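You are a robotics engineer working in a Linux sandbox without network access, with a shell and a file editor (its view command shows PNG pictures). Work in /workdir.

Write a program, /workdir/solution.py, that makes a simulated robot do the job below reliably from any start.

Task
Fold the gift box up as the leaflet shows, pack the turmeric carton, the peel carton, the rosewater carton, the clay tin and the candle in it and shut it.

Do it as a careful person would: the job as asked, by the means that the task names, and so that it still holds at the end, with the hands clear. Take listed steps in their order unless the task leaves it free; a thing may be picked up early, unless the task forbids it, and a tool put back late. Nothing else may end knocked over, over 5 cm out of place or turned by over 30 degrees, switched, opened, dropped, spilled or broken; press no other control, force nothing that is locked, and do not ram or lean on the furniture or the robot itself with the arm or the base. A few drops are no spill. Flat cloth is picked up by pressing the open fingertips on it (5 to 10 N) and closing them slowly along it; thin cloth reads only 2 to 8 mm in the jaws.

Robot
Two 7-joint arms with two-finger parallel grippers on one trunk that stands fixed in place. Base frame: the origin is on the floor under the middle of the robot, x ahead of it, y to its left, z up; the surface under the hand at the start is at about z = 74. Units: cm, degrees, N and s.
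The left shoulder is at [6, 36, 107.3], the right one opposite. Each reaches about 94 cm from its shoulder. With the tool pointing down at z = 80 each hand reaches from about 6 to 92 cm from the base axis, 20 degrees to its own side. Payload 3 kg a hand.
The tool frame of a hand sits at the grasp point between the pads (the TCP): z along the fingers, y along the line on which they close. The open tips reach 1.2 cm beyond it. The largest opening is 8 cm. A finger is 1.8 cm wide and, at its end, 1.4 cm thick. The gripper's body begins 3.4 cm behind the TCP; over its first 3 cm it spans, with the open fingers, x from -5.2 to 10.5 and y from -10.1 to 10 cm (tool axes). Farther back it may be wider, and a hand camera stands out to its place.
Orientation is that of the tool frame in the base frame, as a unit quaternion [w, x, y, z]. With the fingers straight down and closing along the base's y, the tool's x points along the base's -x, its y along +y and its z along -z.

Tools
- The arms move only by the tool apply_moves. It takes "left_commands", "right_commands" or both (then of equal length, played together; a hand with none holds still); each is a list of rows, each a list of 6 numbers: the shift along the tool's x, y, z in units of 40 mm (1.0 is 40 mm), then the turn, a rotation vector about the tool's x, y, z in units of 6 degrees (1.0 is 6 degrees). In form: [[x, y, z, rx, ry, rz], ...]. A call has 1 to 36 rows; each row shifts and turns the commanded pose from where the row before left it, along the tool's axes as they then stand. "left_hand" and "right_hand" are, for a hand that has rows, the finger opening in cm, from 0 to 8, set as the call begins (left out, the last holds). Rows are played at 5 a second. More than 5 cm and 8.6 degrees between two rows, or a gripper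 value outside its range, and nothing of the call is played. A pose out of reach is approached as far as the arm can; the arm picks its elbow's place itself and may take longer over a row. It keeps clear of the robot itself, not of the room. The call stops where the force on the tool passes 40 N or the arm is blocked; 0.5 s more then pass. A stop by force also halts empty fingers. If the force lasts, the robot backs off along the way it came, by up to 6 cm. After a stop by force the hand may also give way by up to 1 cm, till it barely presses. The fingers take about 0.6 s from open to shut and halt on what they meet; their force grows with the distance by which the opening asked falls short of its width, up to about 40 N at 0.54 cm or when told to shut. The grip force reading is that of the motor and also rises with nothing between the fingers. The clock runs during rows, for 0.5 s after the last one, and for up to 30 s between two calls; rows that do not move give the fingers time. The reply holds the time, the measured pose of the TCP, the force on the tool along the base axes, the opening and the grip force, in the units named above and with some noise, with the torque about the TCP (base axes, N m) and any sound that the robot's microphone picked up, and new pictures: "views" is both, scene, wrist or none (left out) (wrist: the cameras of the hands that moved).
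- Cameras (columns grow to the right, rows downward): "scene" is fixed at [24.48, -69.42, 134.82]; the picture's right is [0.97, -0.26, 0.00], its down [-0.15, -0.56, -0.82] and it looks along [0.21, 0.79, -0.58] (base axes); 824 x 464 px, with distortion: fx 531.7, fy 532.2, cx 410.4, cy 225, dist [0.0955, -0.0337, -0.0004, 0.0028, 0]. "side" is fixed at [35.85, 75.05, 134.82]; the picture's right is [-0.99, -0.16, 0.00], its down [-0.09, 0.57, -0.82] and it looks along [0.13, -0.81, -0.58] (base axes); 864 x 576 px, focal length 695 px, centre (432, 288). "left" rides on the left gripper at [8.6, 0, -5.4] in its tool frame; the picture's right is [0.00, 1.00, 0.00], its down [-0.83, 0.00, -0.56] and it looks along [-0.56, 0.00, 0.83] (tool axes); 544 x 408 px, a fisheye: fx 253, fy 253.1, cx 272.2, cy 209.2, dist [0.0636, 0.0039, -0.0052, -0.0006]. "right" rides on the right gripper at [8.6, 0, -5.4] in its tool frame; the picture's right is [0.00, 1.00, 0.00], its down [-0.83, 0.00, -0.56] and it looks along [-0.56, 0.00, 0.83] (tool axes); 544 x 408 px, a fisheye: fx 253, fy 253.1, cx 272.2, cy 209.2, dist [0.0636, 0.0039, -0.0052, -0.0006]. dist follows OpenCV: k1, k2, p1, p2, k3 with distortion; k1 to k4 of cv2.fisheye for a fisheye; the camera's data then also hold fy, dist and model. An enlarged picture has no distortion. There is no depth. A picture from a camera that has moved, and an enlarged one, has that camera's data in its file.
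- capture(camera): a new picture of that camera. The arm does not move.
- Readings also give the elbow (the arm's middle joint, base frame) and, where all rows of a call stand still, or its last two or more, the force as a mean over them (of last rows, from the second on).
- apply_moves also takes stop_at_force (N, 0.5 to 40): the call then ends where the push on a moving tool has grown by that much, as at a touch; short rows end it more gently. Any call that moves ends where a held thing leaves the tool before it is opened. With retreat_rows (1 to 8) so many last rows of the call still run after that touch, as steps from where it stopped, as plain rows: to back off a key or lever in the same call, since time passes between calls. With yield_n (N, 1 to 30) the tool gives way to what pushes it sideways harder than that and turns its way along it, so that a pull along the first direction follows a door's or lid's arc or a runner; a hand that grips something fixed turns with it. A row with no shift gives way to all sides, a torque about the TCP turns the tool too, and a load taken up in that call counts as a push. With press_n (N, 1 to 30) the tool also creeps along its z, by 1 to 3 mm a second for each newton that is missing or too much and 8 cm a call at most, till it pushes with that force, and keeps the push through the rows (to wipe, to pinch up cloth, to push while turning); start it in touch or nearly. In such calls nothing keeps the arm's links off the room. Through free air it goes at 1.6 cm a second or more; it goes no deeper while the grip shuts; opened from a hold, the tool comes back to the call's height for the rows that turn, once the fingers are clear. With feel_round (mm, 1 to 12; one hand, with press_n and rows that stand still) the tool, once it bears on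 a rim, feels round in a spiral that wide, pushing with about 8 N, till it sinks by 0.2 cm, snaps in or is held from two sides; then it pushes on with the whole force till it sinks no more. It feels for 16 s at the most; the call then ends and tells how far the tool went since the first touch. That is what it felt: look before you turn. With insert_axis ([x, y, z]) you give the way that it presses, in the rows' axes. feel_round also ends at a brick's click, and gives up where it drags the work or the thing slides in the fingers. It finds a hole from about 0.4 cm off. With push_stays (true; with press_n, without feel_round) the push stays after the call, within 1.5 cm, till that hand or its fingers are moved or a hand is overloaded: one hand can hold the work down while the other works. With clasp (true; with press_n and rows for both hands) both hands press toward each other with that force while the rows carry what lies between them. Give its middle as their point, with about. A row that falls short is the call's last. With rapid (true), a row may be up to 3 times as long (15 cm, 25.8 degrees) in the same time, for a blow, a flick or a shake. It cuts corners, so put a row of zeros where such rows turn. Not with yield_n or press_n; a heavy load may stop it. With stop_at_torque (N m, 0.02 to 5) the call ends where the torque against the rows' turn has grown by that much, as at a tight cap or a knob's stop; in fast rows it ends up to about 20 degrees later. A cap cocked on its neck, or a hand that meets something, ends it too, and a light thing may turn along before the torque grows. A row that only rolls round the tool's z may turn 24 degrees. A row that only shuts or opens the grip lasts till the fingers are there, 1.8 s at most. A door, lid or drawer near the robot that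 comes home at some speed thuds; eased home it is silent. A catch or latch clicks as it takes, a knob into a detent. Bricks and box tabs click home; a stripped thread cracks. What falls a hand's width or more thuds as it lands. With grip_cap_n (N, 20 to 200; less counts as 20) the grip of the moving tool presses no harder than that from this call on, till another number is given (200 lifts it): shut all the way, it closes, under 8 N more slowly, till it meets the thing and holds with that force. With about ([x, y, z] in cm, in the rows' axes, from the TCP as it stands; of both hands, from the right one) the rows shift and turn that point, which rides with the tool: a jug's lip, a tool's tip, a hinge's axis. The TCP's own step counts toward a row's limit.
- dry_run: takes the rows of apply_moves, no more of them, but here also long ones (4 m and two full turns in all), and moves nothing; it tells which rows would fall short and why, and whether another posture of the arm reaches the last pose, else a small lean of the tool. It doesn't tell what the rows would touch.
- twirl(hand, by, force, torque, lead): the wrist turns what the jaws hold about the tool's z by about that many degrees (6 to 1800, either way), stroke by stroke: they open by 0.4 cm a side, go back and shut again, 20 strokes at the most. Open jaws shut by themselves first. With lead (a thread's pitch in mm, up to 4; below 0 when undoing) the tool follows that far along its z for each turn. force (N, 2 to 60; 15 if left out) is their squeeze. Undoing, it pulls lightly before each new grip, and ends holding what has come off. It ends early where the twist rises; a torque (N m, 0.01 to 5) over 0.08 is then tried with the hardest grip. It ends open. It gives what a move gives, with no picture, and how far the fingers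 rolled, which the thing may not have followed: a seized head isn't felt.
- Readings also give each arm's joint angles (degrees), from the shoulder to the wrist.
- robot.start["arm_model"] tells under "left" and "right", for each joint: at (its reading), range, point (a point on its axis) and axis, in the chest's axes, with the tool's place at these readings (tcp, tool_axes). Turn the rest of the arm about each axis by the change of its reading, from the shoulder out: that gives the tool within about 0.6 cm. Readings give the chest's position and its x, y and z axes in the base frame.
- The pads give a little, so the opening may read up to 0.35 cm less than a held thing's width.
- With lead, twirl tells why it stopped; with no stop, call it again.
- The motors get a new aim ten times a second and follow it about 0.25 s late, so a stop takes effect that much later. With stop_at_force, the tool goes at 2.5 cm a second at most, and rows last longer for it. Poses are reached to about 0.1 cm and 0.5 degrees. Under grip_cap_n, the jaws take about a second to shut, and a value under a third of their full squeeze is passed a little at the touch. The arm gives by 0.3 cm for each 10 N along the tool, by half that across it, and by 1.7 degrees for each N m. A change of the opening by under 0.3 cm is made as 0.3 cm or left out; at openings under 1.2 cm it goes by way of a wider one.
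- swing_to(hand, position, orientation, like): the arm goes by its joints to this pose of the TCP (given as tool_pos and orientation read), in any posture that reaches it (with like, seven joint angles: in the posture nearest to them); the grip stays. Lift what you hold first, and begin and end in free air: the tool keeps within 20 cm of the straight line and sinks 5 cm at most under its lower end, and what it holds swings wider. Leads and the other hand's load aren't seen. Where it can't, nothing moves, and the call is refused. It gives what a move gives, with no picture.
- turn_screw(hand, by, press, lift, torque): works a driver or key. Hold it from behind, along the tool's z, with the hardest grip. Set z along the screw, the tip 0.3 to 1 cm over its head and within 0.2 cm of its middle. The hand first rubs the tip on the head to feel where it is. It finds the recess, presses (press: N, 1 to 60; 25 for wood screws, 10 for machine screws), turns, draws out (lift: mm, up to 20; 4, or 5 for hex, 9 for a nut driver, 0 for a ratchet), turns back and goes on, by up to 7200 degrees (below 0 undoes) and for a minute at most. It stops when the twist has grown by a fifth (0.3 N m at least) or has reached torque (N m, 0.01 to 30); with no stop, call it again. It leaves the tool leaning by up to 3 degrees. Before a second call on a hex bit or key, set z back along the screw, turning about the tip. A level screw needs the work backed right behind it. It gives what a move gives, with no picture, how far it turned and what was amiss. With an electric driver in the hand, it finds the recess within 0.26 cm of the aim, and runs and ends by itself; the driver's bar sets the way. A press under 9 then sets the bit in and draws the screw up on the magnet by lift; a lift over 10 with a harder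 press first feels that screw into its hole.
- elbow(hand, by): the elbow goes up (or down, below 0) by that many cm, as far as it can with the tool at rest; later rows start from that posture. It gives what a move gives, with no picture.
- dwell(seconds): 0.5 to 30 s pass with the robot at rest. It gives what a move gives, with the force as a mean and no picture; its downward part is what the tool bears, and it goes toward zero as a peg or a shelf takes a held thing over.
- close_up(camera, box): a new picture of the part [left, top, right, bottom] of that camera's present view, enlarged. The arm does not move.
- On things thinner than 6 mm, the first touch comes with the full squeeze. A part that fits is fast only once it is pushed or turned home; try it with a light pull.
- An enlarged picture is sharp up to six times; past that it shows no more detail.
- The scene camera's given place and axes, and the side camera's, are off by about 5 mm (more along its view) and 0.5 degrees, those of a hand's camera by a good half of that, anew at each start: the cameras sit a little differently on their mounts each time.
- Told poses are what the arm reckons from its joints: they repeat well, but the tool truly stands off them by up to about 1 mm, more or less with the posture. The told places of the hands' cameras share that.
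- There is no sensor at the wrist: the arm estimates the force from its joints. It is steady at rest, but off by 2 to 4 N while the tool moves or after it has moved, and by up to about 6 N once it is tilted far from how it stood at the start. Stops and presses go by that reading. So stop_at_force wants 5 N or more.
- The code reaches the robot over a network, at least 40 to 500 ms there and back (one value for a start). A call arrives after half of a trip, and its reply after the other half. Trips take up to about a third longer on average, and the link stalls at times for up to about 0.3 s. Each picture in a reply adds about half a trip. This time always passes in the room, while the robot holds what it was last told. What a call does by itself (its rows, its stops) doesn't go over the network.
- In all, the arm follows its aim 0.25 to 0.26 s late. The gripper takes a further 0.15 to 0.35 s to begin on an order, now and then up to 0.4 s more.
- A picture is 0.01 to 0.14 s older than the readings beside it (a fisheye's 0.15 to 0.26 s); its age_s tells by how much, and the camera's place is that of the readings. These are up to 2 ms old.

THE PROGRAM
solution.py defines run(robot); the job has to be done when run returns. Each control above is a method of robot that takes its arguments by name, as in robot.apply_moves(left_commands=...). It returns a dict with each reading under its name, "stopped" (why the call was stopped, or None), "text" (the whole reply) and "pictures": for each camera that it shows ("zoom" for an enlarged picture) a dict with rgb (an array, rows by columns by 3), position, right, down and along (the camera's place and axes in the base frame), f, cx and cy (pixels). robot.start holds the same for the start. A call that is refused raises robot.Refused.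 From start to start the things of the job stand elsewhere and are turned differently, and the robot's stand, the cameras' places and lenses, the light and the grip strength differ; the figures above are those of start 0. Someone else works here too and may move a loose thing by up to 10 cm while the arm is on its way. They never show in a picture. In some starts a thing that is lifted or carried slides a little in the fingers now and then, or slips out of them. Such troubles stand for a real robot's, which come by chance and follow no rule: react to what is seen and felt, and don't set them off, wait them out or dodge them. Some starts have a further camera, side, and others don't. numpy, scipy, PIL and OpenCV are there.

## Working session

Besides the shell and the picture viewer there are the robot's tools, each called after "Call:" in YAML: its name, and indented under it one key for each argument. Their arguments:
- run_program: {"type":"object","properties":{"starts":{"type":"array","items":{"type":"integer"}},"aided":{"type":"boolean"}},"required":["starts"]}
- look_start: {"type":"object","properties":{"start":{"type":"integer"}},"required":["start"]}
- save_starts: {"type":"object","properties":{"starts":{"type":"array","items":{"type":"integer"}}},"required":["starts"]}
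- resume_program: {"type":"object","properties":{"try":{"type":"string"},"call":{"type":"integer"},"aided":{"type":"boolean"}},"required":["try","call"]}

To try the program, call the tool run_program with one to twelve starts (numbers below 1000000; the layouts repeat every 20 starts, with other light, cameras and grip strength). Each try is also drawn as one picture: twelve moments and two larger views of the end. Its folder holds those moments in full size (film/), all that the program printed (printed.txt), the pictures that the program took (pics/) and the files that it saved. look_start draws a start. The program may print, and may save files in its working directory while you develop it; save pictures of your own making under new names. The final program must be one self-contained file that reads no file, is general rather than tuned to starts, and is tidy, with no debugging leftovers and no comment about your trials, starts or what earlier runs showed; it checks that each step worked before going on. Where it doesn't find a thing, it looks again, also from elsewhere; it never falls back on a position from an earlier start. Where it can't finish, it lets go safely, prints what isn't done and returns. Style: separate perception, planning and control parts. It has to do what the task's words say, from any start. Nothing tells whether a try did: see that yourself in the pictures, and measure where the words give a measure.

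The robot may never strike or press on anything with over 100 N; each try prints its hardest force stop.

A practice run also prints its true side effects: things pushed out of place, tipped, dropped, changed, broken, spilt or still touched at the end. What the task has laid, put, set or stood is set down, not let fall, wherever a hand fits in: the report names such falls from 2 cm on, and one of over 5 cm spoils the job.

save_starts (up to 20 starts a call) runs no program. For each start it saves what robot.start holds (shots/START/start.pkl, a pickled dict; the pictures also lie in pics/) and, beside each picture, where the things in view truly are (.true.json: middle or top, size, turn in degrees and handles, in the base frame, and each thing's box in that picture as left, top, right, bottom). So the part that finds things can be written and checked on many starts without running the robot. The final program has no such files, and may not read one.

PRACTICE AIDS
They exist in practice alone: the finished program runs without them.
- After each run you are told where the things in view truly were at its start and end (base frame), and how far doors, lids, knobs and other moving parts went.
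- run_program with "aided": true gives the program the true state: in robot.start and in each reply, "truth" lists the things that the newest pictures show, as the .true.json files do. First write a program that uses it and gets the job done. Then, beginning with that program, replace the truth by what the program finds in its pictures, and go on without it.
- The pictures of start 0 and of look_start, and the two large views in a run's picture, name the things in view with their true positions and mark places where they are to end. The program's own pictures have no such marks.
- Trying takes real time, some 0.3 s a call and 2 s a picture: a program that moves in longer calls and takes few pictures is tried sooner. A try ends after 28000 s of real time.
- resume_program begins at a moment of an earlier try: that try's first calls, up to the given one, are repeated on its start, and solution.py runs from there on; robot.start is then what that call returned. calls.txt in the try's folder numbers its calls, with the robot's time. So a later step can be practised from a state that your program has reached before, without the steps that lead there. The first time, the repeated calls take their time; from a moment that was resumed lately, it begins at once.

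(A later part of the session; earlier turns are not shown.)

```bash
cd /workdir && cat src/e_job.py
```

```text
class Job:
    """The steps of the task. Each looks at its result and raises Failed if it didn't work."""

    def __init__(self, robot):
        self.robot = robot
        self.arms, self.eyes = Arms(robot), Eyes(robot)
        self.packed = []

    # ---- getting about and looking

    def travel(self, goals, openings=(), lowest=9, load=None, rest=1):
        """Bring hands to poses by way of free air; load is the thing that the hand carries."""
        arms, obstacles, paths = self.arms, self.eyes.obstacles(load), {}
        for s, goal in goals.items():
            boxes = hand_boxes(max(arms.opening(s), dict(openings).get(s, 0)))
            if load:
                boxes = np.vstack([boxes, [-3.1, 3.1, -3.1, 3.1, 0, 1.2 + GRIP_HEIGHT]])
            paths[s] = route(s, arms.aim[s], goal, boxes, obstacles, lowest)
        arms.move_both(paths, openings, step=2.5 if load else 4.2, twist=8.3, rest=rest)
        for s, goal in goals.items():
            if np.linalg.norm(arms.give(s)) > 0.3:
                arms.aim[s] = arms.pose(s)
                arms.move(s, [goal], rest=2)
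                if np.linalg.norm(arms.give(s)) > 0.3:
                    raise Failed(f"the {HAND[s]} hand did not reach its place")

    def reach(self, s, goal, opening=None, **options):
        self.travel({s: goal}, {} if opening is None else {s: opening}, **options)

    def views_from(self, goals):
        self.travel(goals, dict.fromkeys(goals, 8), rest=2)
        return [self.eyes.view(s) for s in goals]

    def look_at_box(self, shapes=({},), u=4):
        """Lift both hands and measure the box, from a second place if need be."""
        try:
            self.eyes.follow_box(self.views_from({s: box_viewpoint(self.eyes.box, s, u) for s in HAND}), shapes)
        except Failed:
            self.eyes.follow_box(self.views_from({s: viewpoint(s, 44, s * 22, 32) for s in HAND}), shapes)
        return self.eyes.state

    def check_box_stayed(self, s):
        if not self.eyes.box_stayed(self.eyes.view(s)):
            raise Failed("the box has been moved")

    def let_go(self):
        """Open the fingers a little and draw both hands back from whatever they touch."""
        arms = self.arms
        for s in HAND:
            pose = arms.aim[s] = arms.pose(s)
            if pose[0][2] < TABLE_Z + 20:
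                arms.move(s, [pose] * 4 + [backed_off(pose, 5)], min(8, arms.opening(s) + 1.5), step=1, feeling=True)

    def persist(self, action, done, look, what, tries=4):
        """Repeat an action and look at its result until that is as wanted."""
        reason = "it did not take"
        for _ in range(tries):
            if done():
                return
            try:
                action()
            except Failed as failure:
                reason = str(failure)
                self.let_go()
            look()
        if not done():
            raise Failed(f"{what}: {reason}")

    # ---- getting ready

    def survey(self):
        """Find the blank, the things and the bare table, and calibrate the cameras on the blank."""
        eyes, views = self.eyes, []
        rounds = [[(45, 26, 30, 90), (36, 20, 22, 10), (54, 20, 22, 170), (43, 14, 25, 90)],
                  [(34, 32, 26, 60), (56, 32, 26, 120)], [(45, 22, 38, 90)]]
        for places in rounds:
            for x, y, height, heading in places:
                views += self.views_from({s: viewpoint(s, x, s * y, height, heading) for s in HAND})
            if not eyes.find_blank(views):
                missing = ["flat blank"]
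                continue
            missing = [thing.name for thing in THINGS if not eyes.find_thing(views, thing)]
            if not missing:
                eyes.map_table(views)
                return
        raise Failed("not found: " + ", ".join(missing))

    def make_room(self, blank_moves):
        """Set aside each thing that lies where the box or the hands will be."""
        eyes = self.eyes
        distance = Eyes.distances(work_area(eyes.blank, eyes.box if blank_moves else None))
        for thing in THINGS:
            cells = Eyes.distances(thing_corners(thing, eyes.things[thing])) == 0
            if thing not in self.packed and distance[cells].min() < 1.2:
                self.set_aside(thing, distance)

    def place_blank(self):
        """Slide the flat blank to where the hands reach all round it."""
        arms, eyes = self.arms, self.eyes

        def in_place():
            shift, twist = eyes.box.offset(FOLDING_PLACE)
            return shift < 1.0 and twist < 2.5

        def slide():
            path = drag_path(-1, blank_way(eyes.box, FOLDING_PLACE))
            self.clear_hand(1)
            self.reach(-1, shifted(path[0], 3 * UP), 8, rest=2)
            self.check_box_stayed(-1)
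            arms.move(-1, [shifted(path[0], UP), path[0]], step=0.5, rest=1)
            arms.move(-1, path, step=0.8, twist=4)
            arms.move(-1, [shifted(path[-1], 2 * UP)], step=0.7)
            eyes.expect(FOLDING_PLACE)

        def look():
            self.look_at_box()
            self.make_room(True)

        self.make_room(True)
        self.persist(slide, in_place, look, "placing the blank", 5)

    def clear_hand(self, s):
        self.reach(s, viewpoint(s, 42, s * 27, 24, tilt=10))

    # ---- handling the things

    def search(self, thing):
        """Find a thing again: around its last place first, then all over the table."""
        last = self.eyes.things[thing]
        s = side_of(last)
        self.clear_hand(-s)
        rounds = [{s: viewpoint(s, np.clip(last.x, 34, 58), last.y + s * 3, 22)}]
        rounds += [{side: viewpoint(side, x, side * y, 28) for side in HAND} for x, y in ((45, 15), (34, 28), (56, 28))]
        for goals in rounds:
            if self.eyes.find_thing(self.views_from(goals), thing):
                return
        raise Failed(f"the {thing.name} was not found again")

    def pick(self, thing, lengthwise=False):
        """Grip a thing where it lies. Returns the side and its pose in the hand, or None if it wasn't there."""
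        arms, eyes = self.arms, self.eyes
        place = eyes.things[thing]
        s = side_of(place)
        self.clear_hand(-s)
        grip, width, _ = best_grip(s, thing, place, eyes.obstacles(thing), lengthwise)
        self.reach(s, shifted(grip, 4 * UP), 8, rest=2)
        if not eyes.find_thing([eyes.view(s)], thing):
            self.search(thing)
            return None
        shift, twist = place.offset(eyes.things[thing])
        if shift > 1.5 or not thing.round and abs(wrap(twist, 180)) > 20:
            return None
        place = eyes.things[thing]
        headings = range(0, 180, 5) if thing.round else [0, 90]
        grip = max(grip_poses(s, place, headings=headings, slack=25), key=lambda pose: pose[1][:, 0] @ grip[1][:, 0])
        arms.move(s, [shifted(grip, 2 * UP)], width + 1.4, step=0.8, rest=1)
        if arms.move(s, [grip], step=0.5, feeling=True, stop_at_force=7) or abs(arms.grip(s, 20) - width) > 0.55:
            self.let_go()
            self.search(thing)
            return None
        return s, width

    def carry(self, s, thing, width, goals):
        """Carry the gripped thing through poses. Returns whether it is still held."""
        try:
            self.arms.move(s, [shifted(self.arms.aim[s], 2.6 * UP)], step=1)
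            for goal in goals:
                self.reach(s, goal, lowest=4.4, load=thing)
        except Failed:
            if self.arms.opening(s) > width - 0.8:
                raise
        return self.arms.opening(s) > width - 0.8

    def set_down(self, s, grip, width):
        """Lower the gripped thing till it stands, and let go of it."""
        arms = self.arms
        arms.move(s, [shifted(grip, -0.15 * UP)], step=0.4, rest=1, feeling=True, stop_at_force=6)
        pose = arms.aim[s]
        arms.move(s, [pose] * 4 + [shifted(pose, 2.5 * UP), shifted(pose, 6.5 * UP)], width + 0.6, step=1.3)

    def bring(self, thing, target, lengthwise=False, gate=False):
        """One attempt to take a thing to a frame; afterwards its place is seen anew."""
        arms, eyes = self.arms, self.eyes
        held = self.pick(thing, lengthwise)
        if not held:
            return
        s, width = held
        heading = wrist_heading(s, arms.aim[s][1])
        poses = grip_poses(s, target, headings=[0] if width == thing.width else [90])
        grip = min(poses, key=lambda pose: abs(wrist_heading(s, pose[1]) - 45) + 0.2 * abs(wrist_heading(s, pose[1]) - heading))
        goals = [shifted(grip, (5.9 if gate else 2.6) * UP)]
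        if gate and abs(eyes.box.local(arms.aim[s][0])[1]) > 10:
            beside = eyes.box.world((-1, s * 19, 0))
            goals.insert(0, (np.array([*beside[:2], grip[0][2] + 2.6]), grip[1]))
        if self.carry(s, thing, width, goals):
            self.set_down(s, grip, width)
            eyes.things[thing] = target
            self.reach(s, shifted(grip, 9 * UP), 8, rest=2)
            if eyes.find_thing([eyes.view(s)], thing):
                return
        else:
            eyes.things[thing] = Frame(*arms.aim[s][0][:2], 0)
        self.search(thing)

    def set_aside(self, thing, work_distance):
        eyes = self.eyes
        others = np.vstack([thing_corners(*entry) for entry in eyes.things.items() if entry[0] != thing])
        target = parking_place(thing, eyes.things[thing], eyes.bare, work_distance, others)
        self.persist(lambda: self.bring(thing, target, lengthwise=True),
                     lambda: eyes.things[thing].offset(target)[0] < 1.5, lambda: None,
                     f"setting the {thing.name} aside", 7)

    # ---- folding

    def hold_down(self, s, pose_at, opening, depth):
        """Press the card on the table with a hand, once a look has shown it still in place."""
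        self.reach(s, pose_at(-2.5), opening, rest=2)
        self.check_box_stayed(s)
        self.arms.move(s, [pose_at(0), pose_at(depth)], step=0.5, rest=1)

    def lift_edge(self, s, flap):
        """Work a flat panel's edge up from the table in strokes of the pad."""
        arms = self.arms
        self.reach(s, flap.pad(flap.width + 0.5, 2), Flap.OPENING)
        for top in (16, 28, 54):
            arms.move(s, flap.approach(), step=0.6, rest=1)
            arms.move(s, flap.stroke(top))
            arms.move(s, flap.release(top))

    def push_over(self, s, flap, angle, top, seconds):
        """Push a panel that stands at an angle over to top, and hold it there for its crease to set."""
        arms = self.arms
        if angle < 60:
            self.reach(s, flap.knuckle(flap.width + 0.9, 2.5), 0, lowest=5)
            arms.move(s, [flap.knuckle(flap.width + 0.7, 0.6)] + flap.scoop(), step=0.6)
        else:
            self.reach(s, flap.knuckle(flap.width * cos(min(angle, 85)) + 1.5, flap.width - 1.2), 0)
        arms.move(s, [flap.pushed_to(a) for a in np.linspace(80, top, math.ceil((top - 80) / 6) + 1)], step=0.6)
        if seconds:
            arms.wait(seconds)
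        arms.move(s, [flap.pushed_to(a) for a in np.arange(top, 80, -14)] + [flap.knuckle(2.2, 5.5)], step=1.2)

    def fold_flap(self, s, crease, u, v, width, hold_v, top, least):
        """Fold a side or a wing up, bending it far past the upright so that it springs back to there."""
        eyes = self.eyes

        def fold():
            nonlocal top
            box, angle = eyes.box, eyes.state[crease]
            flap = Flap(box, s, u, v, width)
            self.hold_down(-s, lambda depth: finger_press(box, -s, u - 0.8, -s * hold_v, depth), 8, 1.1)
            if angle < 18:
                self.lift_edge(s, flap)
            elif angle > 60:
                top = min(top + 10, 178)
            self.push_over(s, flap, angle, top, 6)
            eyes.state[crease] = 90

        def look():
            self.look_at_box([{crease: angle} for angle in (92, 70, 45, 22, 0)], 0.5 * u + 2)

        self.persist(fold, lambda: eyes.state[crease] > least, look, f"folding the {crease}")

    def fold_sides(self):
        for s in HAND:
            self.fold_flap(s, f"{HAND[s]} side", 0, HALF_V, SIDE_HEIGHT, 4.2, 155, 84)

    def fold_ear(self, s, end):
        arms, box = self.arms, self.eyes.box
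        crease = f"{HAND[s]} {'front' if end < 0 else 'back'} ear"
        first = self.eyes.state[crease]
        self.reach(s, ear_pose(box, s, end, first, 88, 6.2), 5)
        arms.move(s, [ear_pose(box, s, end, first, 88)], step=1.3)
        angles = [first] * 2 + list(np.linspace(first, 152, math.ceil((152 - first) / 8.3) + 1))
        arms.move(s, [ear_pose(box, s, end, angle) for angle in angles], 0.6, twist=8.5)
        arms.wait(4)
        arms.move(s, [ear_pose(box, s, end, angle) for angle in np.linspace(144, 89, 8)], twist=8.5)
        held = arms.grip(s, 20) > 0.15
        arms.move(s, [ear_pose(box, s, end, 89, 90)], twist=3)
        arms.move(s, [ear_pose(box, s, end, 89, 90)] * 4 + [ear_pose(box, s, end, 89, 90, 7)], 2.5, step=1.5)
        if not held:
            raise Failed(f"the {crease} was not between the fingers")
        self.eyes.state[crease] = 89

    def fold_ears(self):
        eyes = self.eyes
        for s in HAND:
            ears = {1: f"{HAND[s]} back ear", -1: f"{HAND[s]} front ear"}

            def fold():
                self.hold_down(-s, lambda depth: fist_press(eyes.box, -s, 22, -s * 9.3, depth), 0, 0.6)
                for end, crease in ears.items():
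                    if eyes.state[crease] < 70:
                        self.fold_ear(s, end)

            def look():
                self.look_at_box([{f"{HAND[s]} side": 90, ears[1]: back, ears[-1]: front}
                                  for back, front in ((89, 89), (89, -20), (-20, 89), (-20, -20))])

            self.persist(fold, lambda: all(eyes.state[crease] > 70 for crease in ears.values()), look,
                         f"folding the {HAND[s]} ears")

    def roll_front_wall(self):
        """The left hand holds a side while the right one rolls the wall over the ears and locks its tabs."""
        arms, box, state = self.arms, self.eyes.box, self.eyes.state
        wall, side = FrontWall(box, -1), np.clip(state["left side"], 75, 92)
        self.reach(1, side_grip(box, 1, side, 6.8), 4, rest=2)
        self.check_box_stayed(1)
        arms.move(1, [side_grip(box, 1, side, 2.4)], step=1.4)
        arms.move(1, [side_grip(box, 1, side, 2.4)] + [side_grip(box, 1, 89, 2.4)] * 3, 1.2)
        if arms.grip(1) < 0.15:
            raise Failed("the left side was not between the fingers")
        held = side_grip(box, 1, 89, 1.8)

        def tipped(deg):
            return turned(held, box.world((HALF_U, 0, 0)), box.R @ V, deg)

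        arms.move(1, [held, tipped(6)], twist=2)
        self.reach(-1, wall.push(-11.7, 2.5), 0)
        arms.move(-1, [wall.push(-11.5, 1.0), wall.push(-10.2, 1.0)], step=0.5)
        arms.move_both({-1: [wall.push(-9.8, 1.4), wall.push(-9.4, 2)], 1: [tipped(3), held]}, step=0.3, twist=1.5)
        arms.move(-1, [wall.push(-8.4, 3.9), wall.push(-6.6, 6.1), wall.push(-3.7, 8.1)], step=0.7)
        arms.move(-1, [wall.push(-3.7, 8.1, wall.OPENING)] * 3 + [wall.roll(0)], wall.OPENING, step=0.7)
        arms.move(-1, [wall.roll(angle) for angle in range(10, 91, 10)], step=0.4)
        arms.move(-1, [wall.push(4.2, 4.6, wall.OPENING)], step=0.3)
        arms.move(-1, [wall.push(4.1, 4.6, 3)] * 5, 3, step=0.3)
        self.release(1)
        self.clear_hand(1)
        arms.move(-1, [wall.clamp(3, 3, 8), wall.clamp(1.9, 3)], step=0.3, twist=2)
        arms.move(-1, [wall.clamp(1.9, 2.3)] * 4 + [wall.clamp(0.8, 2.3)], 2.3, step=0.4)
        arms.move(-1, [wall.clamp(0.8, 1.0)] * 8, 0, step=0.3, grip_cap_n=200)
        width = arms.opening(-1)
        self.release(-1)
        if not 0.7 < width < 1.1:
            raise Failed("the tabs did not go into their slots")

    def release(self, s):
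        """Let go of a wall and draw the fingers off it."""
        pose = self.arms.aim[s] = self.arms.pose(s)
        self.arms.move(s, [pose] * 4 + [backed_off(pose, 5.5)], self.arms.opening(s) + 2.5, step=1.6)

    def fold_front(self):
        eyes = self.eyes

        def look():
            self.look_at_box([{"front wall": wall, "wall top": top, "inner wall": inner}
                              for wall, top, inner in ((90, 82, 98), (50, 40, 45), (45, 0, 0), (0, 0, 0))])

        self.persist(self.roll_front_wall, lambda: eyes.state["front wall"] > 80, look, "folding the front wall")

    def take_front_wall(self, s):
        box = self.eyes.box
        self.reach(s, front_grip(box, s, 7), 4, rest=2)
        self.check_box_stayed(s)
        self.arms.move(s, [front_grip(box, s, 2)], step=1.5)
        if not 0.7 < self.arms.grip(s) < 1.3:
            raise Failed("the front wall was not between the fingers")

    def move_tray(self, goal):
        """Slide the box to a frame by its front wall."""
        arms, eyes = self.arms, self.eyes

        def in_place():
            shift, twist = eyes.box.offset(goal)
            return shift < 1.2 and twist < 3

        def slide():
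            self.take_front_wall(-1)
            there = front_grip(goal, -1, 2)
            arms.move(-1, [shifted(arms.aim[-1], 0.2 * UP), shifted(there, 0.2 * UP), there], step=1, twist=3)
            eyes.expect(goal)
            self.release(-1)

        self.persist(slide, in_place, lambda: self.look_at_box(u=9), "moving the box")

    def fold_wings(self):
        for s in HAND:
            self.fold_flap(s, f"{HAND[s]} wing", 21.3, WING_V, WING_WIDTH, 5, 165, 89)

    def raise_back_wall(self):
        """Stand the back wall up by the flap's edge, then bend the flap while lowering the lid again."""
        arms, box = self.arms, self.eyes.box
        lid, back = Lid(box, 1, 3), self.eyes.state["back wall"]
        self.take_front_wall(-1)
        held = arms.aim[-1]

        def tipped(deg):
            return turned(held, box.world((-7.55, 0, 0)), box.R @ V, -deg)

        if back < 15:
            self.reach(1, lid.rear_pad((31, 2.5), 16), 8)
            arms.move(1, [lid.rear_pad((31, 0.5), 16)], step=0.6)
            arms.move(-1, [tipped(4.6)], twist=1.5)
            arms.move(1, [lid.rear_pad((29.35, 0.5), 16)], step=0.5)
            arms.move_both({1: [lid.lift_by_flap(5, 3), lid.lift_by_flap(7, 4)], -1: [tipped(2.3), held]}, step=0.5)
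            back = 10
        else:
            self.reach(1, shifted(lid.lift_by_flap(back, self.eyes.state["lid"]), box.R @ U * 1.5), 8)
        arms.move(1, [lid.lift_by_flap(b, min(12, b / 2)) for b in np.linspace(back, 90, 21)], step=1.7)
        arms.move(1, [lid.flap_grip(90, 12, 0, 8)], twist=4)
        for opening in (6, 4, 2):
            arms.move(1, [lid.flap_grip(90, 12, 0, opening)], opening, step=1.2)
        arms.move(1, [lid.flap_grip(90, 12, 0)] * 3, 0.6)
        if arms.grip(1, 20) < 0.15:
            raise Failed("the flap was not between the fingers")
        arms.move(1, [lid.flap_grip(b, 15, np.interp(b, [10, 90], [101, 0])) for b in range(86, 9, -4)], rest=10)
        arms.move(1, [lid.flap_grip(b, 15, flap) for b, flap in np.linspace((10, 101), (33, 58), 8)])
        self.eyes.state.update({"back wall": 38, "lid": 3, "flap": 56})
        self.release(1)
        self.release(-1)

    def fold_back(self):
        eyes = self.eyes

        def look():
            self.look_at_box([{"back wall": back, "lid": lid, "flap": flap}
                              for back, lid, flap in ((38, 3, 56), (40, 3, 0), (20, 0, 0), (0, 0, 0))], 9)

        self.persist(self.raise_back_wall, lambda: eyes.state["back wall"] > 20 and eyes.state["flap"] > 35, look,
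                     "folding the back wall and the flap")

    # ---- packing and shutting

    def pack(self, thing):
        eyes = self.eyes

        def in_slot():
            shift, twist = eyes.things[thing].offset(slot_of(eyes.box, thing))
            return shift < 0.6 and (thing.round or abs(wrap(twist, 180)) < 10)

        self.persist(lambda: self.bring(thing, slot_of(eyes.box, thing), gate=True), in_slot, lambda: None,
                     f"packing the {thing.name}", 7)
        self.packed.append(thing)

    def shut_lid(self):
        """The left hand braces the tray; the right one swings the lid over and tucks the flap in."""
        arms, box, state = self.arms, self.eyes.box, self.eyes.state
        lid, back, bend, flap = Lid(box, -1, -2.8), state["back wall"], state["lid"], state["flap"]
        self.hold_down(1, lambda depth: brace_pose(box, 1, depth), 8, 1.05)
        first = lid.swing(back - 2, bend + 1)
        self.reach(-1, shifted(first, box.R @ U * 1.5), 8)
        swing = [(b, max(bend, 10)) for b in np.arange(back - 2, 88, 4)] + [(90, l) for l in np.arange(max(bend, 12), 65, 4)]
        arms.move(-1, [first] + [lid.swing(*angles) for angles in swing], step=1.5)
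        arms.move(-1, [lid.tuck(89, 156, flap - 2)], step=0.5)
        tuck = [(86, 156, f) for f in np.arange(flap + 2, 81, 4)] + [
            (85, 156, 85), (85, 156, 90), (85, 157, 95), (85, 158, 101),
            (86, 160, 101), (86, 162, 100), (86, 164, 97), (86, 166, 94), (86, 167.5, 92)]
        arms.move(-1, [lid.tuck(*angles) for angles in tuck], step=0.3)
        arms.move(-1, [lid.on_lid(87, 82, 7.6, 5)] + [lid.on_lid(88, l, 7.6, 7) for l in (84, 87, 90)], step=0.3, rest=1)
        arms.move(-1, [shifted(arms.aim[-1], 2 * UP)], step=0.4)
        arms.move(-1, [shifted(arms.aim[-1], 7 * UP)], step=1.5)
        state.update({"back wall": 88, "lid": 92, "flap": 88})

    def shut(self):
        eyes = self.eyes

        def look():
            self.look_at_box([{"back wall": back, "lid": lid, "flap": flap}
                              for back, lid, flap in ((88, 92, 88), (80, 75, 70), (55, 45, 58), (45, 25, 58), (38, 3, 56))])

        self.persist(self.shut_lid, lambda: eyes.state["back wall"] > 78 and eyes.state["back wall"] + eyes.state["lid"] > 174,
                     look, "shutting the lid")

    def steps(self):
        """The whole job in order, as pairs of a description and a function."""
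        return [
            ("find the blank and the things", self.survey),
            ("lay the blank ready", self.place_blank),
            ("fold the sides up", self.fold_sides),
            ("fold the ears in", self.fold_ears),
            ("roll and lock the front wall", self.fold_front),
            ("draw the box nearer", lambda: self.move_tray(LID_PLACE)),
            ("fold the wings", self.fold_wings),
            ("fold the back wall and the flap", self.fold_back),
            ("set the box ready for packing", lambda: self.move_tray(CLOSING_PLACE)),
            *[(f"pack the {thing.name}", lambda thing=thing: self.pack(thing)) for thing in THINGS],
            ("look at the packed box", lambda: self.look_at_box([{"back wall": 38, "lid": 3, "flap": 56}], 9)),
            ("shut the lid", self.shut),
        ]


def run(robot):
    job = Job(robot)
    steps = job.steps()
    for number, (_, step) in enumerate(steps):
        try:
            step()
        except (Failed, robot.Refused) as failure:
            job.let_go()
            print(f"Stopped: {failure}. Not done: " + "; ".join(what for what, _ in steps[number:]))
            return
    print("The box is folded, packed and shut.")
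```

```bash
cd /workdir && ls dev runs | head -120 && cat dev/mock.py && cat dev/kin_in.py && cat log.sh mk.sh
```

```text
dev:
c1.py
c2.py
c3.py
c4.py
c5.py
c6.py
c7.py
c8.py
clearD.pkl
e1.py
e10.py
e11.py
e12.py
e13.py
e14.py
e15.py
e16.py
e17.py
e18.py
e2.py
e20.py
e21.py
e22.py
e23.py
e24.py
e25.py
e26.py
e27.py
e28.py
e29.py
e3.py
e30.py
e31.py
e32.py
e33.py
e34.py
e35.py
e36.py
e37.py
e38.py
e39.py
e4.py
e40.py
e5.py
e6.py
e7.py
e8.py
e9.py
handview.py
kin.py
kin_in.py
lib.py
mock.py
ortho.py
slots.py
steps.py
t1.py
t2.py
t3.py
t4.py
t5.py

runs:
002_start16
003_start16
004_start16
005_start3
006_start3
007_start3
008_start3
009_start3
010_start3
011_start3
012_start3
013_start3
014_start3
015_start3
016_start3
017_start3
018_start3
019_start3
020_start3
021_start3
022_start3
023_start3
024_start3
025_start3
026_start3
027_start3
028_start3
029_start3
030_start3
031_start3
032_start3
033_start3
034_start3
035_start3
036_start3
037_start3
038_start3
039_start3
040_start3
041_start3
042_start3
043_start3
044_start3
045_start3
046_start3
047_start3
048_start3
049_start3
050_start3
051_start3
052_start0
052_start17
052_start2
052_start7
"""kinematic stand-in: python3 dev/mock.py [solution.py]"""
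import sys, pickle, numpy as np, runpy, collections
sys.path.insert(0,'/workdir/dev')
import kin_in as K
from scipy.spatial.transform import Rotation as Rot
class T(dict):
    def __missing__(s,k): return {'now':99}
class Mock:
    class Refused(Exception): pass
    def __init__(s,n=3):
        s.start=pickle.load(open(f'/workdir/shots/{n}/start.pkl','rb')); s.t=0
        s.j={h:np.array(s.start[h+'_joint angles']) for h in('left','right')}
        s.c={}
        for h in s.j:
            F=K.fk(h,s.j[h])[7]; q=s.start[h+'_orientation']
            s.c[h]=(np.array(s.start[h+'_tool_pos'],float),Rot.from_quat([q[1],q[2],q[3],q[0]]).as_matrix())
        s.op={'left':8,'right':8}
    def reply(s):
        r={'time_s':s.t,'stopped':None,'text':'','pictures':s.start['pictures'],'truth':[]}
        for h in s.j:
            x,y,z,w=Rot.from_matrix(s.c[h][1]).as_quat()
            r.update({h+'_tool_pos':list(s.c[h][0]),h+'_orientation':[w,x,y,z],h+'_wrist_force':[0,0,0],h+'_opening':s.op[h],h+'_joint angles':[round(float(a),1) for a in s.j[h]],h+'_gripper_force':0})
        return r
    def apply_moves(s,**k):
        for h in s.j:
            if k.get(h+'_hand') is not None: s.op[h]=k[h+'_hand']
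            for row in k.get(h+'_commands') or []:
                p,R=s.c[h]; row=np.array(row); s.c[h]=(p+R@row[:3]*4,R@Rot.from_rotvec(np.radians(row[3:]*6)).as_matrix())
                s.j[h],e=K.ik(h,s.j[h],*s.c[h])
                if e>.3: print('  MOCK unreachable',h,round(e,1),s.j[h].round())
        s.t+=.7+.2*len(k.get('left_commands') or k.get('right_commands'))
        return s.reply()
    def dwell(s,seconds): s.t+=seconds; return s.reply()
    def capture(s,camera): return s.reply()
    def close_up(s,camera,box): return s.reply()
if __name__=='__main__':
    m=runpy.run_path(sys.argv[1] if len(sys.argv)>1 else '/workdir/solution.py'); G=m['run'].__globals__
    old=G['Rig'].__init__
    def init(s,r): old(s,r); s.truth=T({"gift box":{"centre":[45,0,74],"yaw":-90}})
    G['Rig'].__init__=init; G['st']=lambda g,B,tag,*h:print(g.n,tag,end='; ')
    m['run'](Mock()); print('done')
import numpy as np, math
"""Offline model: Panda FK/IK emulation and sphere clearance."""
from scipy.spatial.transform import Rotation as Rot
DA=[0,0,0,8.25,-8.25,0,8.8]; D=[33.3,0,31.6,0,38.4,0,0]; AL=[0,-90,90,90,-90,90,90]
LO=np.array([-164,-99,-164,6,-164,-33,-209.]); HI=np.array([164,99,164,174,164,179,119.])
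def Rz(a):
    c,s=math.cos(a),math.sin(a); T=np.eye(4); T[:2,:2]=[[c,-s],[s,c]]; return T
def Rx(a):
    c,s=math.cos(a),math.sin(a); T=np.eye(4); T[1:3,1:3]=[[c,-s],[s,c]]; return T
def Tr(x,y,z):
    T=np.eye(4); T[:3,3]=x,y,z; return T
PRE=[Rx(math.radians(AL[i]))@Tr(DA[i],0,0)@Tr(0,0,D[i]) for i in range(7)]
def signs(h): m=-1 if h=='left' else 1; return np.array([m,1,m,-1,m,-1,m])
def toq(h,j): return np.radians(signs(h)*np.array(j,float)+[0,0,0,0,0,180,0])
def fk(h,j):
    q=toq(h,j); T=Tr(6,36 if h=='left' else -36,74); F=[]
    for i in range(7):
        T=T@PRE[i]@Rz(q[i]); F.append(T)
    F.append(T@Tr(0,0,20.7)@Rz(math.pi))
    return F
def jac(h,F):
    p=F[7][:3,3]; s=signs(h)
    return np.array([np.r_[np.cross(F[i][:3,2],p-F[i][:3,3])/100,F[i][:3,2]]*s[i] for i in range(7)]).T
def ik(h,j,p,R,it=12):
    j=np.array(j,float)
    for _ in range(it):
        F=fk(h,j); e=np.r_[(p-F[7][:3,3])/100,Rot.from_matrix(R@F[7][:3,:3].T).as_rotvec()]
        if np.linalg.norm(e)<2e-4: break
        Jm=jac(h,F); dq=Jm.T@np.linalg.solve(Jm@Jm.T+1e-4*np.eye(6),e)
        j=np.clip(j+np.degrees(np.clip(dq,-.2,.2)),LO,HI)
    F=fk(h,j); e=np.linalg.norm(p-F[7][:3,3])+10*Rot.from_matrix(R@F[7][:3,:3].T).magnitude()
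    return j,e
def sline(a,b,r,n): return [list(np.array(a)+(np.array(b)-np.array(a))*t)+[r] for t in np.linspace(0,1,n)]
SPH={2:sline((0,0,-12),(0,0,-6),6.2,2)+sline((8.25,2,0),(8.25,6,0),5.6,2),
     3:sline((0,0,2),(0,0,6),5.6,2)+sline((-8.25,7,0),(-8.25,11,0),5.8,2),
     4:sline((0,0,-25),(0,0,-21),5.8,2)+sline((0,4,-19),(0,7.5,-13),3.8,3)+sline((0,8,-11),(0,9,-5),3.2,3)+sline((0,4.5,0),(0,8,0),5.0,2),
     5:[[0,0,1,4.9],[4.4,0,0,4.9],[8.8,-1.2,0,4.6],[8.8,2,0,4.6],[8.8,4.5,0,4.0]],
     6:[[0,0,7.5,4.4],[0,0,9.5,4.0]]}
HSPH=sline((0,-7.5,-9.3),(0,7.5,-9.3),3.1,7)+sline((0,-8,-5.7),(0,8,-5.7),2.5,7)+sline((3,0,-10),(7.5,0,-6.5),1.0,4)+[[9,0,-5.6,2.0]]
def spheres(h,j,op=0):
    if h=='left':
        a,n=spheres('right',j,op); a[:,1]*=-1; return a,n
    F=fk(h,j); out=[];names=[]
    fing=[[0,s*(op/2+y),z,r] for s in(-1,1) for y,z,r in((.7,.3,1.0),(1.1,-1.2,1.15),(1.6,-2.6,1.2))]
    m=1 if h=='left' else -1
    fing+=[[x,m*y,-12.6,2.5] for x in(-1.5,1.5) for y in(5,7.8)]
    for k,S in list(SPH.items())+[(7,HSPH+fing)]:
        S=np.array(S,float); out.append(np.c_[S[:,:3]@F[k][:3,:3].T+F[k][:3,3],S[:,3]]); names+=[f'L{k+1}.{i}' for i in range(len(S))]
    return np.vstack(out),names
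def clearance(jl,jr,ol=0,orr=0):
    a,na=spheres('left',jl,ol); b,nb=spheres('right',jr,orr)
    d=np.linalg.norm(a[:,None,:3]-b[None,:,:3],axis=2)-a[:,3:]-b[:,3]
    H=lambda ns:[n[1] in '78' for n in ns]; d[np.ix_(H(na),H(nb))]+=20
    i,k=np.unravel_index(d.argmin(),d.shape); return round(float(d[i,k]),1),na[i],nb[k]
#!/bin/bash
d=$(ls -d /workdir/runs/* | tail -1); grep -v GAP $d/printed.txt | sed -E "${1:-s/zzz//}"
#!/bin/bash
cd /workdir; cat dev/kin_in.py dev/lib.py dev/steps.py "$@" > solution.py; python3 -m py_compile solution.py
```

```bash
cd /workdir && cat dev/lib.py && cat dev/t2.py | head -40 && ls runs/052_start0 && cat shots/0/*right*.true.json | head -c 2500; ls shots/0
```

```text
import numpy as np, math
from scipy.spatial.transform import Rotation as Rot
np.set_printoptions(precision=2,suppress=True,linewidth=200)
def unit(v):
    v=np.asarray(v,float); return v/np.linalg.norm(v)
def rot(axis,deg): return Rot.from_rotvec(unit(axis)*math.radians(deg)).as_matrix()
def q2R(q): return Rot.from_quat([q[1],q[2],q[3],q[0]]).as_matrix()
def R2q(R):
    x,y,z,w=Rot.from_matrix(R).as_quat(); return [w,x,y,z]
def frame(z,x):
    z=unit(z); x=np.asarray(x,float); x=unit(x-z*(x@z)); return np.column_stack([x,np.cross(z,x),z])
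DOWN=np.array([0,0,-1.])
def lowest(p,R,op):
    pts=[[x,k*(op/2+y),1.2] for x in(-.9,.9) for k in(-1,1) for y in(0,1.35)]+[[x,y,z] for x in(-1.85,1.85) for y,z in((-9,-3.4),(9,-3.4),(-10.1,-4.5),(10.1,-4.5),(-10.1,-11),(10.1,-11))]+[[x,y,z] for y in(-1.6,1.6) for x,z in((-5.2,-4.6),(-5.2,-8.2),(9.7,-5),(11,-7))]
    return (p+np.array(pts)@R.T)[:,2].min()
def hboxes(h,op):
    m=1 if h=='left' else -1
    return np.array([[-1.9,1.9,-10.1,10.1,-8,-3.4],[-2.6,2.6,-10.1,10.1,-11.5,-8],[-5.2,-1.9,-1.6,1.6,-8.2,-4.6],[7.6,11,-1.3,1.3,-8.4,-5],[2,8,-.5,.5,-9.8,-6.8],
      [-1,1,op/2,op/2+1.4,-.6,1.2],[-1,1,-op/2-1.4,-op/2,-.6,1.2],[-1.1,1.1,op/2,op/2+2.6,-3.4,-.6],[-1.1,1.1,-op/2-2.6,-op/2,-3.4,-.6],
      [-4.2,4.2,min(0,9.2*m),max(0,9.2*m),-15,-11],[-4,4,-4,4,-19,-10]])
_HP={}; WHO=[]
def hpoints(h,op):
    k=(h,round(op))
    if k not in _HP:
        out=[]
        for b in hboxes(*k):
            ax=[np.linspace(b[2*i],b[2*i+1],max(2,int((b[2*i+1]-b[2*i])/1.2)+1)) for i in range(3)]
            G=np.stack(np.meshgrid(*ax),-1).reshape(-1,3); e=(np.isclose(G,b[::2])|np.isclose(G,b[1::2])).sum(1); out.append(G[e>=2])
        _HP[k]=np.vstack(out)
    return _HP[k]
def hgap(pl,ol,pr,orr):
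    if np.linalg.norm(pl[0]-pr[0])>38: return 9
    best=9
    for (h,a,oa),(k,b,ob) in((('left',pl,ol),('right',pr,orr)),(('right',pr,orr),('left',pl,ol))):
        P=(a[0]+hpoints(h,oa)@a[1].T-b[0])@b[1]; Bx=hboxes(k,ob)
        d=np.maximum(np.maximum(Bx[None,:,::2]-P[:,None],P[:,None]-Bx[None,:,1::2]),0)
        d=np.sqrt((d*d).sum(-1))
        if d.min()<best: i,j=np.unravel_index(d.argmin(),d.shape); best=d.min(); WHO[:]=[h,hpoints(h,oa)[i].round(1),'box',j]
    return best
STRICT=True
class Rig:
    def __init__(s,robot):
        s.r=robot; s.last=robot.start; s.truth={}
        s.cmd={h:s.pose(h) for h in('left','right')}
        s.note(robot.start); s.n=0
    def note(s,r):
        if 'left_tool_pos' in r: s.last=r
        for t in r.get('truth',[]) or []: s.truth[t['name'].replace('gift box ','')]=t
        s.fresh=[t['name'].replace('gift box ','') for t in r.get('truth',[]) or []]
        return r
    def pose(s,h): return np.array(s.last[h+'_tool_pos'],float),q2R(s.last[h+'_orientation'])
    def force(s,h): return np.array(s.last[h+'_wrist_force'],float)
    def sync(s,*hs):
        for h in hs or('left','right'): s.cmd[h]=s.pose(h)
    def go(s,left=None,right=None,step=3.0,turn=7.0,lo=None,ro=None,hold=0,**kw):
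        """left/right: lists of (p,R) waypoints, equal length"""
        paths={h:w for h,w in(('left',left),('right',right)) if w is not None}
        if lo is not None and 'left' not in paths: paths['left']=[s.cmd['left']]*max([len(w) for w in paths.values()]+[1])
        if ro is not None and 'right' not in paths: paths['right']=[s.cmd['right']]*max([len(w) for w in paths.values()]+[1])
        n=max(len(w) for w in paths.values())
        paths={h:list(w)+[w[-1]]*(n-len(w)) for h,w in paths.items()}
        cur={h:s.cmd[h] for h in paths}; seq={h:[] for h in paths}
        for k in range(n):
            m=1
            for h in paths:
                p,R=paths[h][k]; p0,R0=cur[h]
                m=max(m,math.ceil(np.linalg.norm(p-p0)/step-1e-6),math.ceil(math.degrees(Rot.from_matrix(R0.T@R).magnitude())/turn-1e-6))
            for h in paths:
                p,R=paths[h][k]; p0,R0=cur[h]; rv=Rot.from_matrix(R0.T@R).as_rotvec()
                for i in range(1,m+1): seq[h].append((p0+(p-p0)*i/m,R0@Rot.from_rotvec(rv*i/m).as_matrix()))
                cur[h]=(p,R)
        for h in paths: seq[h]+=[cur[h]]*hold
        N=len(next(iter(seq.values())))
        for h in paths:
            op={'left':lo,'right':ro}[h]; op=s.last[h+'_opening'] if op is None else op
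            prev=s.cmd[h]
            for p,R in seq[h]:
                z=lowest(p,R,op)-74
                assert z>-1.5,('through table',h,z)
                assert z>1 or lowest(*prev,op)-74-z<.85,('fast near table',h,z)
                prev=(p,R)
        ops={h:max(s.last[h+'_opening'],o or 0) for h,o in(('left',lo),('right',ro))}
        gp=min((hgap(seq['left'][i] if 'left' in seq else s.cmd['left'],ops['left'],seq['right'][i] if 'right' in seq else s.cmd['right'],ops['right']),i) for i in list(range(0,N,2))+[N-1])
        if gp[0]<.9: print(f'  GAP {gp[0]:.1f} row {gp[1]}/{N} call {s.n+1}',WHO)
        assert gp[0]>.2
        for a in range(0,N,36):
            args=dict(kw)
            for h in paths:
                rows=[];p0,R0=s.cmd[h]
                for p,R in seq[h][a:a+36]:
                    rows.append([float(x) for x in list(R0.T@(p-p0)/4)+list(np.degrees(Rot.from_matrix(R0.T@R).as_rotvec())/6)]); p0,R0=p,R
                args[h+'_commands']=rows; s.cmd[h]=(p0,R0)
            if a==0:
                if lo is not None: args['left_hand']=lo
                if ro is not None: args['right_hand']=ro
            if a+36<N: args.pop('views',None)
            r=s.note(s.r.apply_moves(**args)); s.n+=1
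            c=clearance(r['left_joint angles'],r['right_joint angles'])
            if c[0]<3: print('  LINK',c,s.n)
            if r['stopped']:
                print('  STOP',r['stopped'][:80],s.force('left'),s.force('right')); s.sync(); assert not STRICT,'stopped'; break
        return r
    def swing(s,h,p,R,**kw):
        r=s.note(s.r.swing_to(hand=h,position=[float(x) for x in p],orientation=[float(x) for x in R2q(R)],**kw)); s.cmd[h]=(np.array(p,float),R); s.n+=1
        if r['stopped']: print('  STOP swing',r['stopped']); s.sync(h)
        return r
    def cap(s,c): s.n+=1; return s.note(s.r.capture(camera=c))['pictures'][c]
    def zoom(s,c,P,half):
        cam=s.r.start['pictures'][c] if c in s.r.start.get('pictures',{}) else s.cap(c)
        d=np.array(P)-cam['position']; z=d@cam['along']
        x=cam['cx']+cam['f']*(d@cam['right'])/z; y=cam['cy']+cam['f']*(d@cam['down'])/z; w=cam['f']*half/z
        H,W=cam['rgb'].shape[:2]; hh=w*H/W
        s.n+=1
        return s.note(s.r.close_up(camera=c,box=[int(max(0,x-w)),int(max(0,y-hh)),int(min(W,x+w)),int(min(H,y+hh))]))
class Box:
    def __init__(s,c,deg):
        s.o=np.array([c[0],c[1],74.0]); s.deg=deg; s.R=rot([0,0,1],deg)
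    def P(s,*p): return s.o+s.R@np.array(p if len(p)==3 else p[0],float)
    def inv(s,p): return s.R.T@(np.array(p)-s.o)
    def tip(s,p,z=(0,0,-1),x=(0,1,0),off=(0,0,1.2)):
        """pose with the tool point `off` at box point p"""
        R=s.R@frame(z,x); return s.P(p)-R@np.array(off,float),R
def true_box(g):
    t=g.truth['gift box']; c=np.array(t['centre'][:2]); deg=t['yaw']+90
    return Box(c,deg)
def rep(g,B,tag,hands=('left','right')):
    out=f"[{g.n} {g.last['time_s']:.0f}s] {tag}:"
    for h in hands:
        p,R=g.pose(h); out+=f" {h[0].upper()} tip{B.inv(p+R[:,2]*1.2)} err{B.R.T@(p-g.cmd[h][0])} F{B.R.T@g.force(h)} o{g.last[h+'_opening']}"
    ab=lambda n:''.join(w[0] for w in n.split()) if ' ' in n else n
    s=' '.join(f"{ab(n)}={g.truth[n]['now']:.0f}" for n in sorted(g.fresh) if 'now' in g.truth[n] and abs(g.truth[n]['now'])>0.4)
    if 'gift box' in g.fresh: t=g.truth['gift box']; s+=f" | box {B.inv(t['centre'])} yaw{t['yaw']+90-B.deg:.0f} tilt{t['tilt']}"
    snd=[l for l in g.last['text'].split('\n') if not l.startswith(('time_s','left_','right_','chest','left joints','right joints','stopped in'))]
    print(out,'||',s,snd if snd else '')
def sd(a): return math.sin(math.radians(a))
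def cd(a): return math.cos(math.radians(a))
def J(g): print('    J',g.last['left_joint angles'],g.last['right_joint angles'])

# ---------------------------------------------------------------- box frame with v toward the robot's left
HAND={1:'left',-1:'right'}
UP=np.array([0,0,1.]); U=np.array([1.,0,0]); V=np.array([0,1.,0])
class BF:
    def __init__(s,c,deg,z=74.0):
        s.o=np.array([c[0],c[1],z]); s.deg=deg; s.m=1 if cd(deg)>0 else -1
        s.R=rot([0,0,1],deg)@np.diag([1,s.m,1])
    def P(s,p): return s.o+s.R@np.array(p,float)
    def inv(s,p): return s.R.T@(np.array(p)-s.o)
    def at(s,p,z,y,cam,off=(0,0,1.2)):
        """tool point off (along camera side, along y, along z) at box point p"""
        z=unit(z); y=np.asarray(y,float); y=unit(y-z*(y@z)); x=np.cross(y,z)
        if x@np.asarray(cam,float)<0: x=-x
        t=np.asarray(p,float)-off[0]*x-off[1]*y-off[2]*z
        return s.P(t),frame(s.R@z,s.R@x)
def lean(d,deg):
    """tool axis pointing down with the wrist leaning toward d"""
    return -UP*cd(deg)-unit(d)*sd(deg)
def tbox(g):
    t=g.truth['gift box']; return BF(t['centre'],t['yaw']+90)
def psi(h,R):
    """camera heading: 0 toward the robot, 90 outward, 180 away"""
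    sw=Rot.align_vectors([DOWN],[R[:,2]])[0].as_matrix(); x=sw@R[:,0]; s=1 if h=='left' else -1
    return (math.degrees(math.atan2(s*x[1],-x[0]))+90)%360-90
def blend(h,Ra,Rb,t):
    s=1 if h=='left' else -1
    a=psi(h,Ra)*(1-t)+psi(h,Rb)*t; z=unit(Ra[:,2]*(1-t)+Rb[:,2]*t)
    R0=frame(DOWN,[-cd(a),s*sd(a),0])
    return Rot.align_vectors([z],[DOWN])[0].as_matrix()@R0
def route(g,h,goal,z=83,out=None):
    p0,R0=g.cmd[h]; p1,R1=goal
    o=np.zeros(3) if out is None else np.asarray(out,float)
    a=p0.copy(); a[2]=max(z,a[2]); b=p1+o; b[2]=max(z,b[2])
    n=max(1,math.ceil(abs(psi(h,R0)-psi(h,R1))/24))
    path=[(a,R0)]+[(a+(b-a)*k/n,blend(h,R0,R1,k/n)) for k in range(1,n+1)]
    low=p1+UP*max(0,77-lowest(p1,R1,8))
    if out is not None: path+=[(low+o,R1)]
    path+=[(low,R1)]; m=math.ceil((low-p1)[2]/.7)
    return path+[(low+(p1-low)*k/m,R1) for k in range(1,m+1)]
def mv(g,h,path,op=None,**kw):
    if op is not None: kw['lo' if h=='left' else 'ro']=op
    return g.go(**{h:path},**kw)
def travel(g,h,goal,op=None,z=83,out=None,**kw):
    r=mv(g,h,route(g,h,goal,z,out),op,step=4,turn=8.2,**kw)
    e=np.linalg.norm(g.pose(h)[0]-goal[0])
    if e>.25:
        print('  travel err',h,round(e,2),g.pose(h)[0]-goal[0]); J(g); g.sync(h); r=mv(g,h,[goal])
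        e=np.linalg.norm(g.pose(h)[0]-goal[0])
        assert e<.25,('still',e)
    return r
def park(g,B,s,op=None):
    h=HAND[s]; p,R=g.cmd[h]; q=B.inv(p)
    travel(g,h,(B.P((q[0]*.5,s*24,14)),R),op)
SEEN={}
def st(g,B,tag,*hs):
    out=f"[{g.n} {g.last['time_s']:.0f}s] {tag}:"
    f=lambda a,n=1:'('+' '.join(f'{x:.{n}f}' for x in a)+')'
    for h in hs:
        p,R=g.pose(h); e=B.R.T@(p-g.cmd[h][0]); ea=math.degrees(Rot.from_matrix(R.T@g.cmd[h][1]).magnitude())
        out+=f" {h[0].upper()} t{f(B.inv(p+R[:,2]*1.2),2)} e{f(e,2)}{ea:.0f} F{f(B.R.T@g.force(h))} o{g.last[h+'_opening']}"
    ab=lambda n:''.join(w[0] for w in n.split()) if ' ' in n else n
    out+=' | '+' '.join(f"{ab(n)}={g.truth[n]['now']:.0f}" for n in sorted(g.fresh) if 'now' in g.truth[n] and abs(g.truth[n]['now'])>0.6 and abs(g.truth[n]['now']-SEEN.get(n,0))>(.7 if n not in('lid','back wall') else -1) and not SEEN.update({n:g.truth[n]['now']}))
    if 'lid' in g.fresh and 'back wall' not in g.fresh:
        q=B.inv(g.truth['lid']['pivot'])
        if q[2]>.3: out+=f" bw~{math.degrees(math.atan2(q[2]-.15,q[0]-7.4)):.0f}"
    if 'gift box' in g.fresh: t=g.truth['gift box']; out+=f" | box{f(B.inv(t['centre']))} y{(t['yaw']+90-B.deg+180)%360-180:.0f} t{t['tilt']}"
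    snd=[l for l in g.last['text'].split('\n') if not l.startswith(('time_s','left_','right_','chest','left joints','right joints','stopped in','pictures')) and l.strip()]
    print(out,snd if snd else '')

def dry(g,h,path):
    rows=[];p0,R0=g.cmd[h]
    for p,R in path:
        rows.append([float(x) for x in list(R0.T@(p-p0)/4)+list(np.degrees(Rot.from_matrix(R0.T@R).as_rotvec())/6)]); p0,R0=p,R
    return g.r.dry_run(**{h+'_commands':rows})
import sys,pickle,time; sys.path.insert(0,'.')
exec(open('src/a_head.py').read()+open('src/b_see.py').read())
from scipy.optimize import least_squares
np.set_printoptions(precision=2,suppress=True,linewidth=200)
PIV={'left side':(0,8.15),'right side':(0,-8.15),'back wall':(7.4,0),'lid':(12.2,0),'lid flap':(25.98,0),'front wall':(-7.4,0),'wall top':(-12.26,0),'inner wall':(-12.85,0),'left lid wing':(19.1,7.7),'right lid wing':(19.1,-7.7),'left front ear':(-7.06,10.6),'right front ear':(-7.06,-10.6),'left back ear':(7.06,10.6),'right back ear':(7.06,-10.6)}
def truepose(T):
    b=T['gift box']; K=[k for k in PIV if 'gift box '+k in T]
    f=lambda x:np.concatenate([Frame(*x).world((*PIV[k],0))[:2]-T['gift box '+k]['pivot'][:2] for k in K]+[x[:2]-b['centre'][:2]])
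    return least_squares(f,np.array([*b['centre'][:2],b['yaw']+90])).x
if __name__=='__main__':
  acc={}
  for n in(0,2,7,17):
    D=pickle.load(open(f'runs/052_start{n}/views.pkl','rb')); T={t['name']:t for d in D for t in d[2]}
    s0=Blank.state(Frame(*truepose(T))); views=[View(d[0],d[1]) for d in D]
    F=Fitter(); s,sd=F.fit(views,s0,dict(x=2,y=2,heading=5),calibrate=True,reaches=(8,4,3,2,2,2,2))
    print(n,np.array([s[k]-s0[k] for k in('x','y','heading')]),F.mounts)
    F=Fitter(); s,sd=F.fit(views,s0,dict(x=.001),calibrate=True,reaches=(8,4,3,2,2,2,2)); print('   fixed',F.mounts)
    for j,v in enumerate(views):
        base=F.mounts[v.hand]; v.mount(base)
        i,p,nm=F.blank.outline(v,s); g=find_edges(v,p,nm,4); ok=np.isfinite(g); P=F.blank.points(s)[i[ok]]; e=(p+nm*g[:,None])[ok]; nn=nm[ok]
        def f(x): v.mount(base+x); return np.r_[((v.project(P)-e)*nn).sum(1),x*3]
        r=least_squares(f,np.zeros(6),loss='soft_l1',f_scale=.3)
        if n in(0,17): print('    ',j,v.hand[0],f"{np.nanmedian(abs(g)):.2f}->{np.median(abs(r.fun[:-6])):.2f}",r.x,D[j][1]['age_s'])
        g[ok]=-r.fun[:-6]; out_=np.cross(F.blank.tangents,UP)
        k=((v.project(F.blank.points(s,F.blank.flat+.1*out_))[i]-v.project(F.blank.points(s))[i])*nm).sum(1)/.1
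        for a,gg,kk in zip(i[ok],g[ok],k[ok]):
            if kk>6: acc.setdefault((round(F.blank.flat[a][0]/2)*2,round(abs(F.blank.flat[a][1])/2)*2),[]).append(gg/kk)
  print({k:round(float(np.median(g)),2) for k,g in sorted(acc.items()) if len(g)>10 and abs(np.median(g))>.025})
calls.txt
film
film.png
pics
printed.txt
solution.py
views.pkl
pics
start.pklcat: 'shots/0/*right*.true.json': No such file or directory
```

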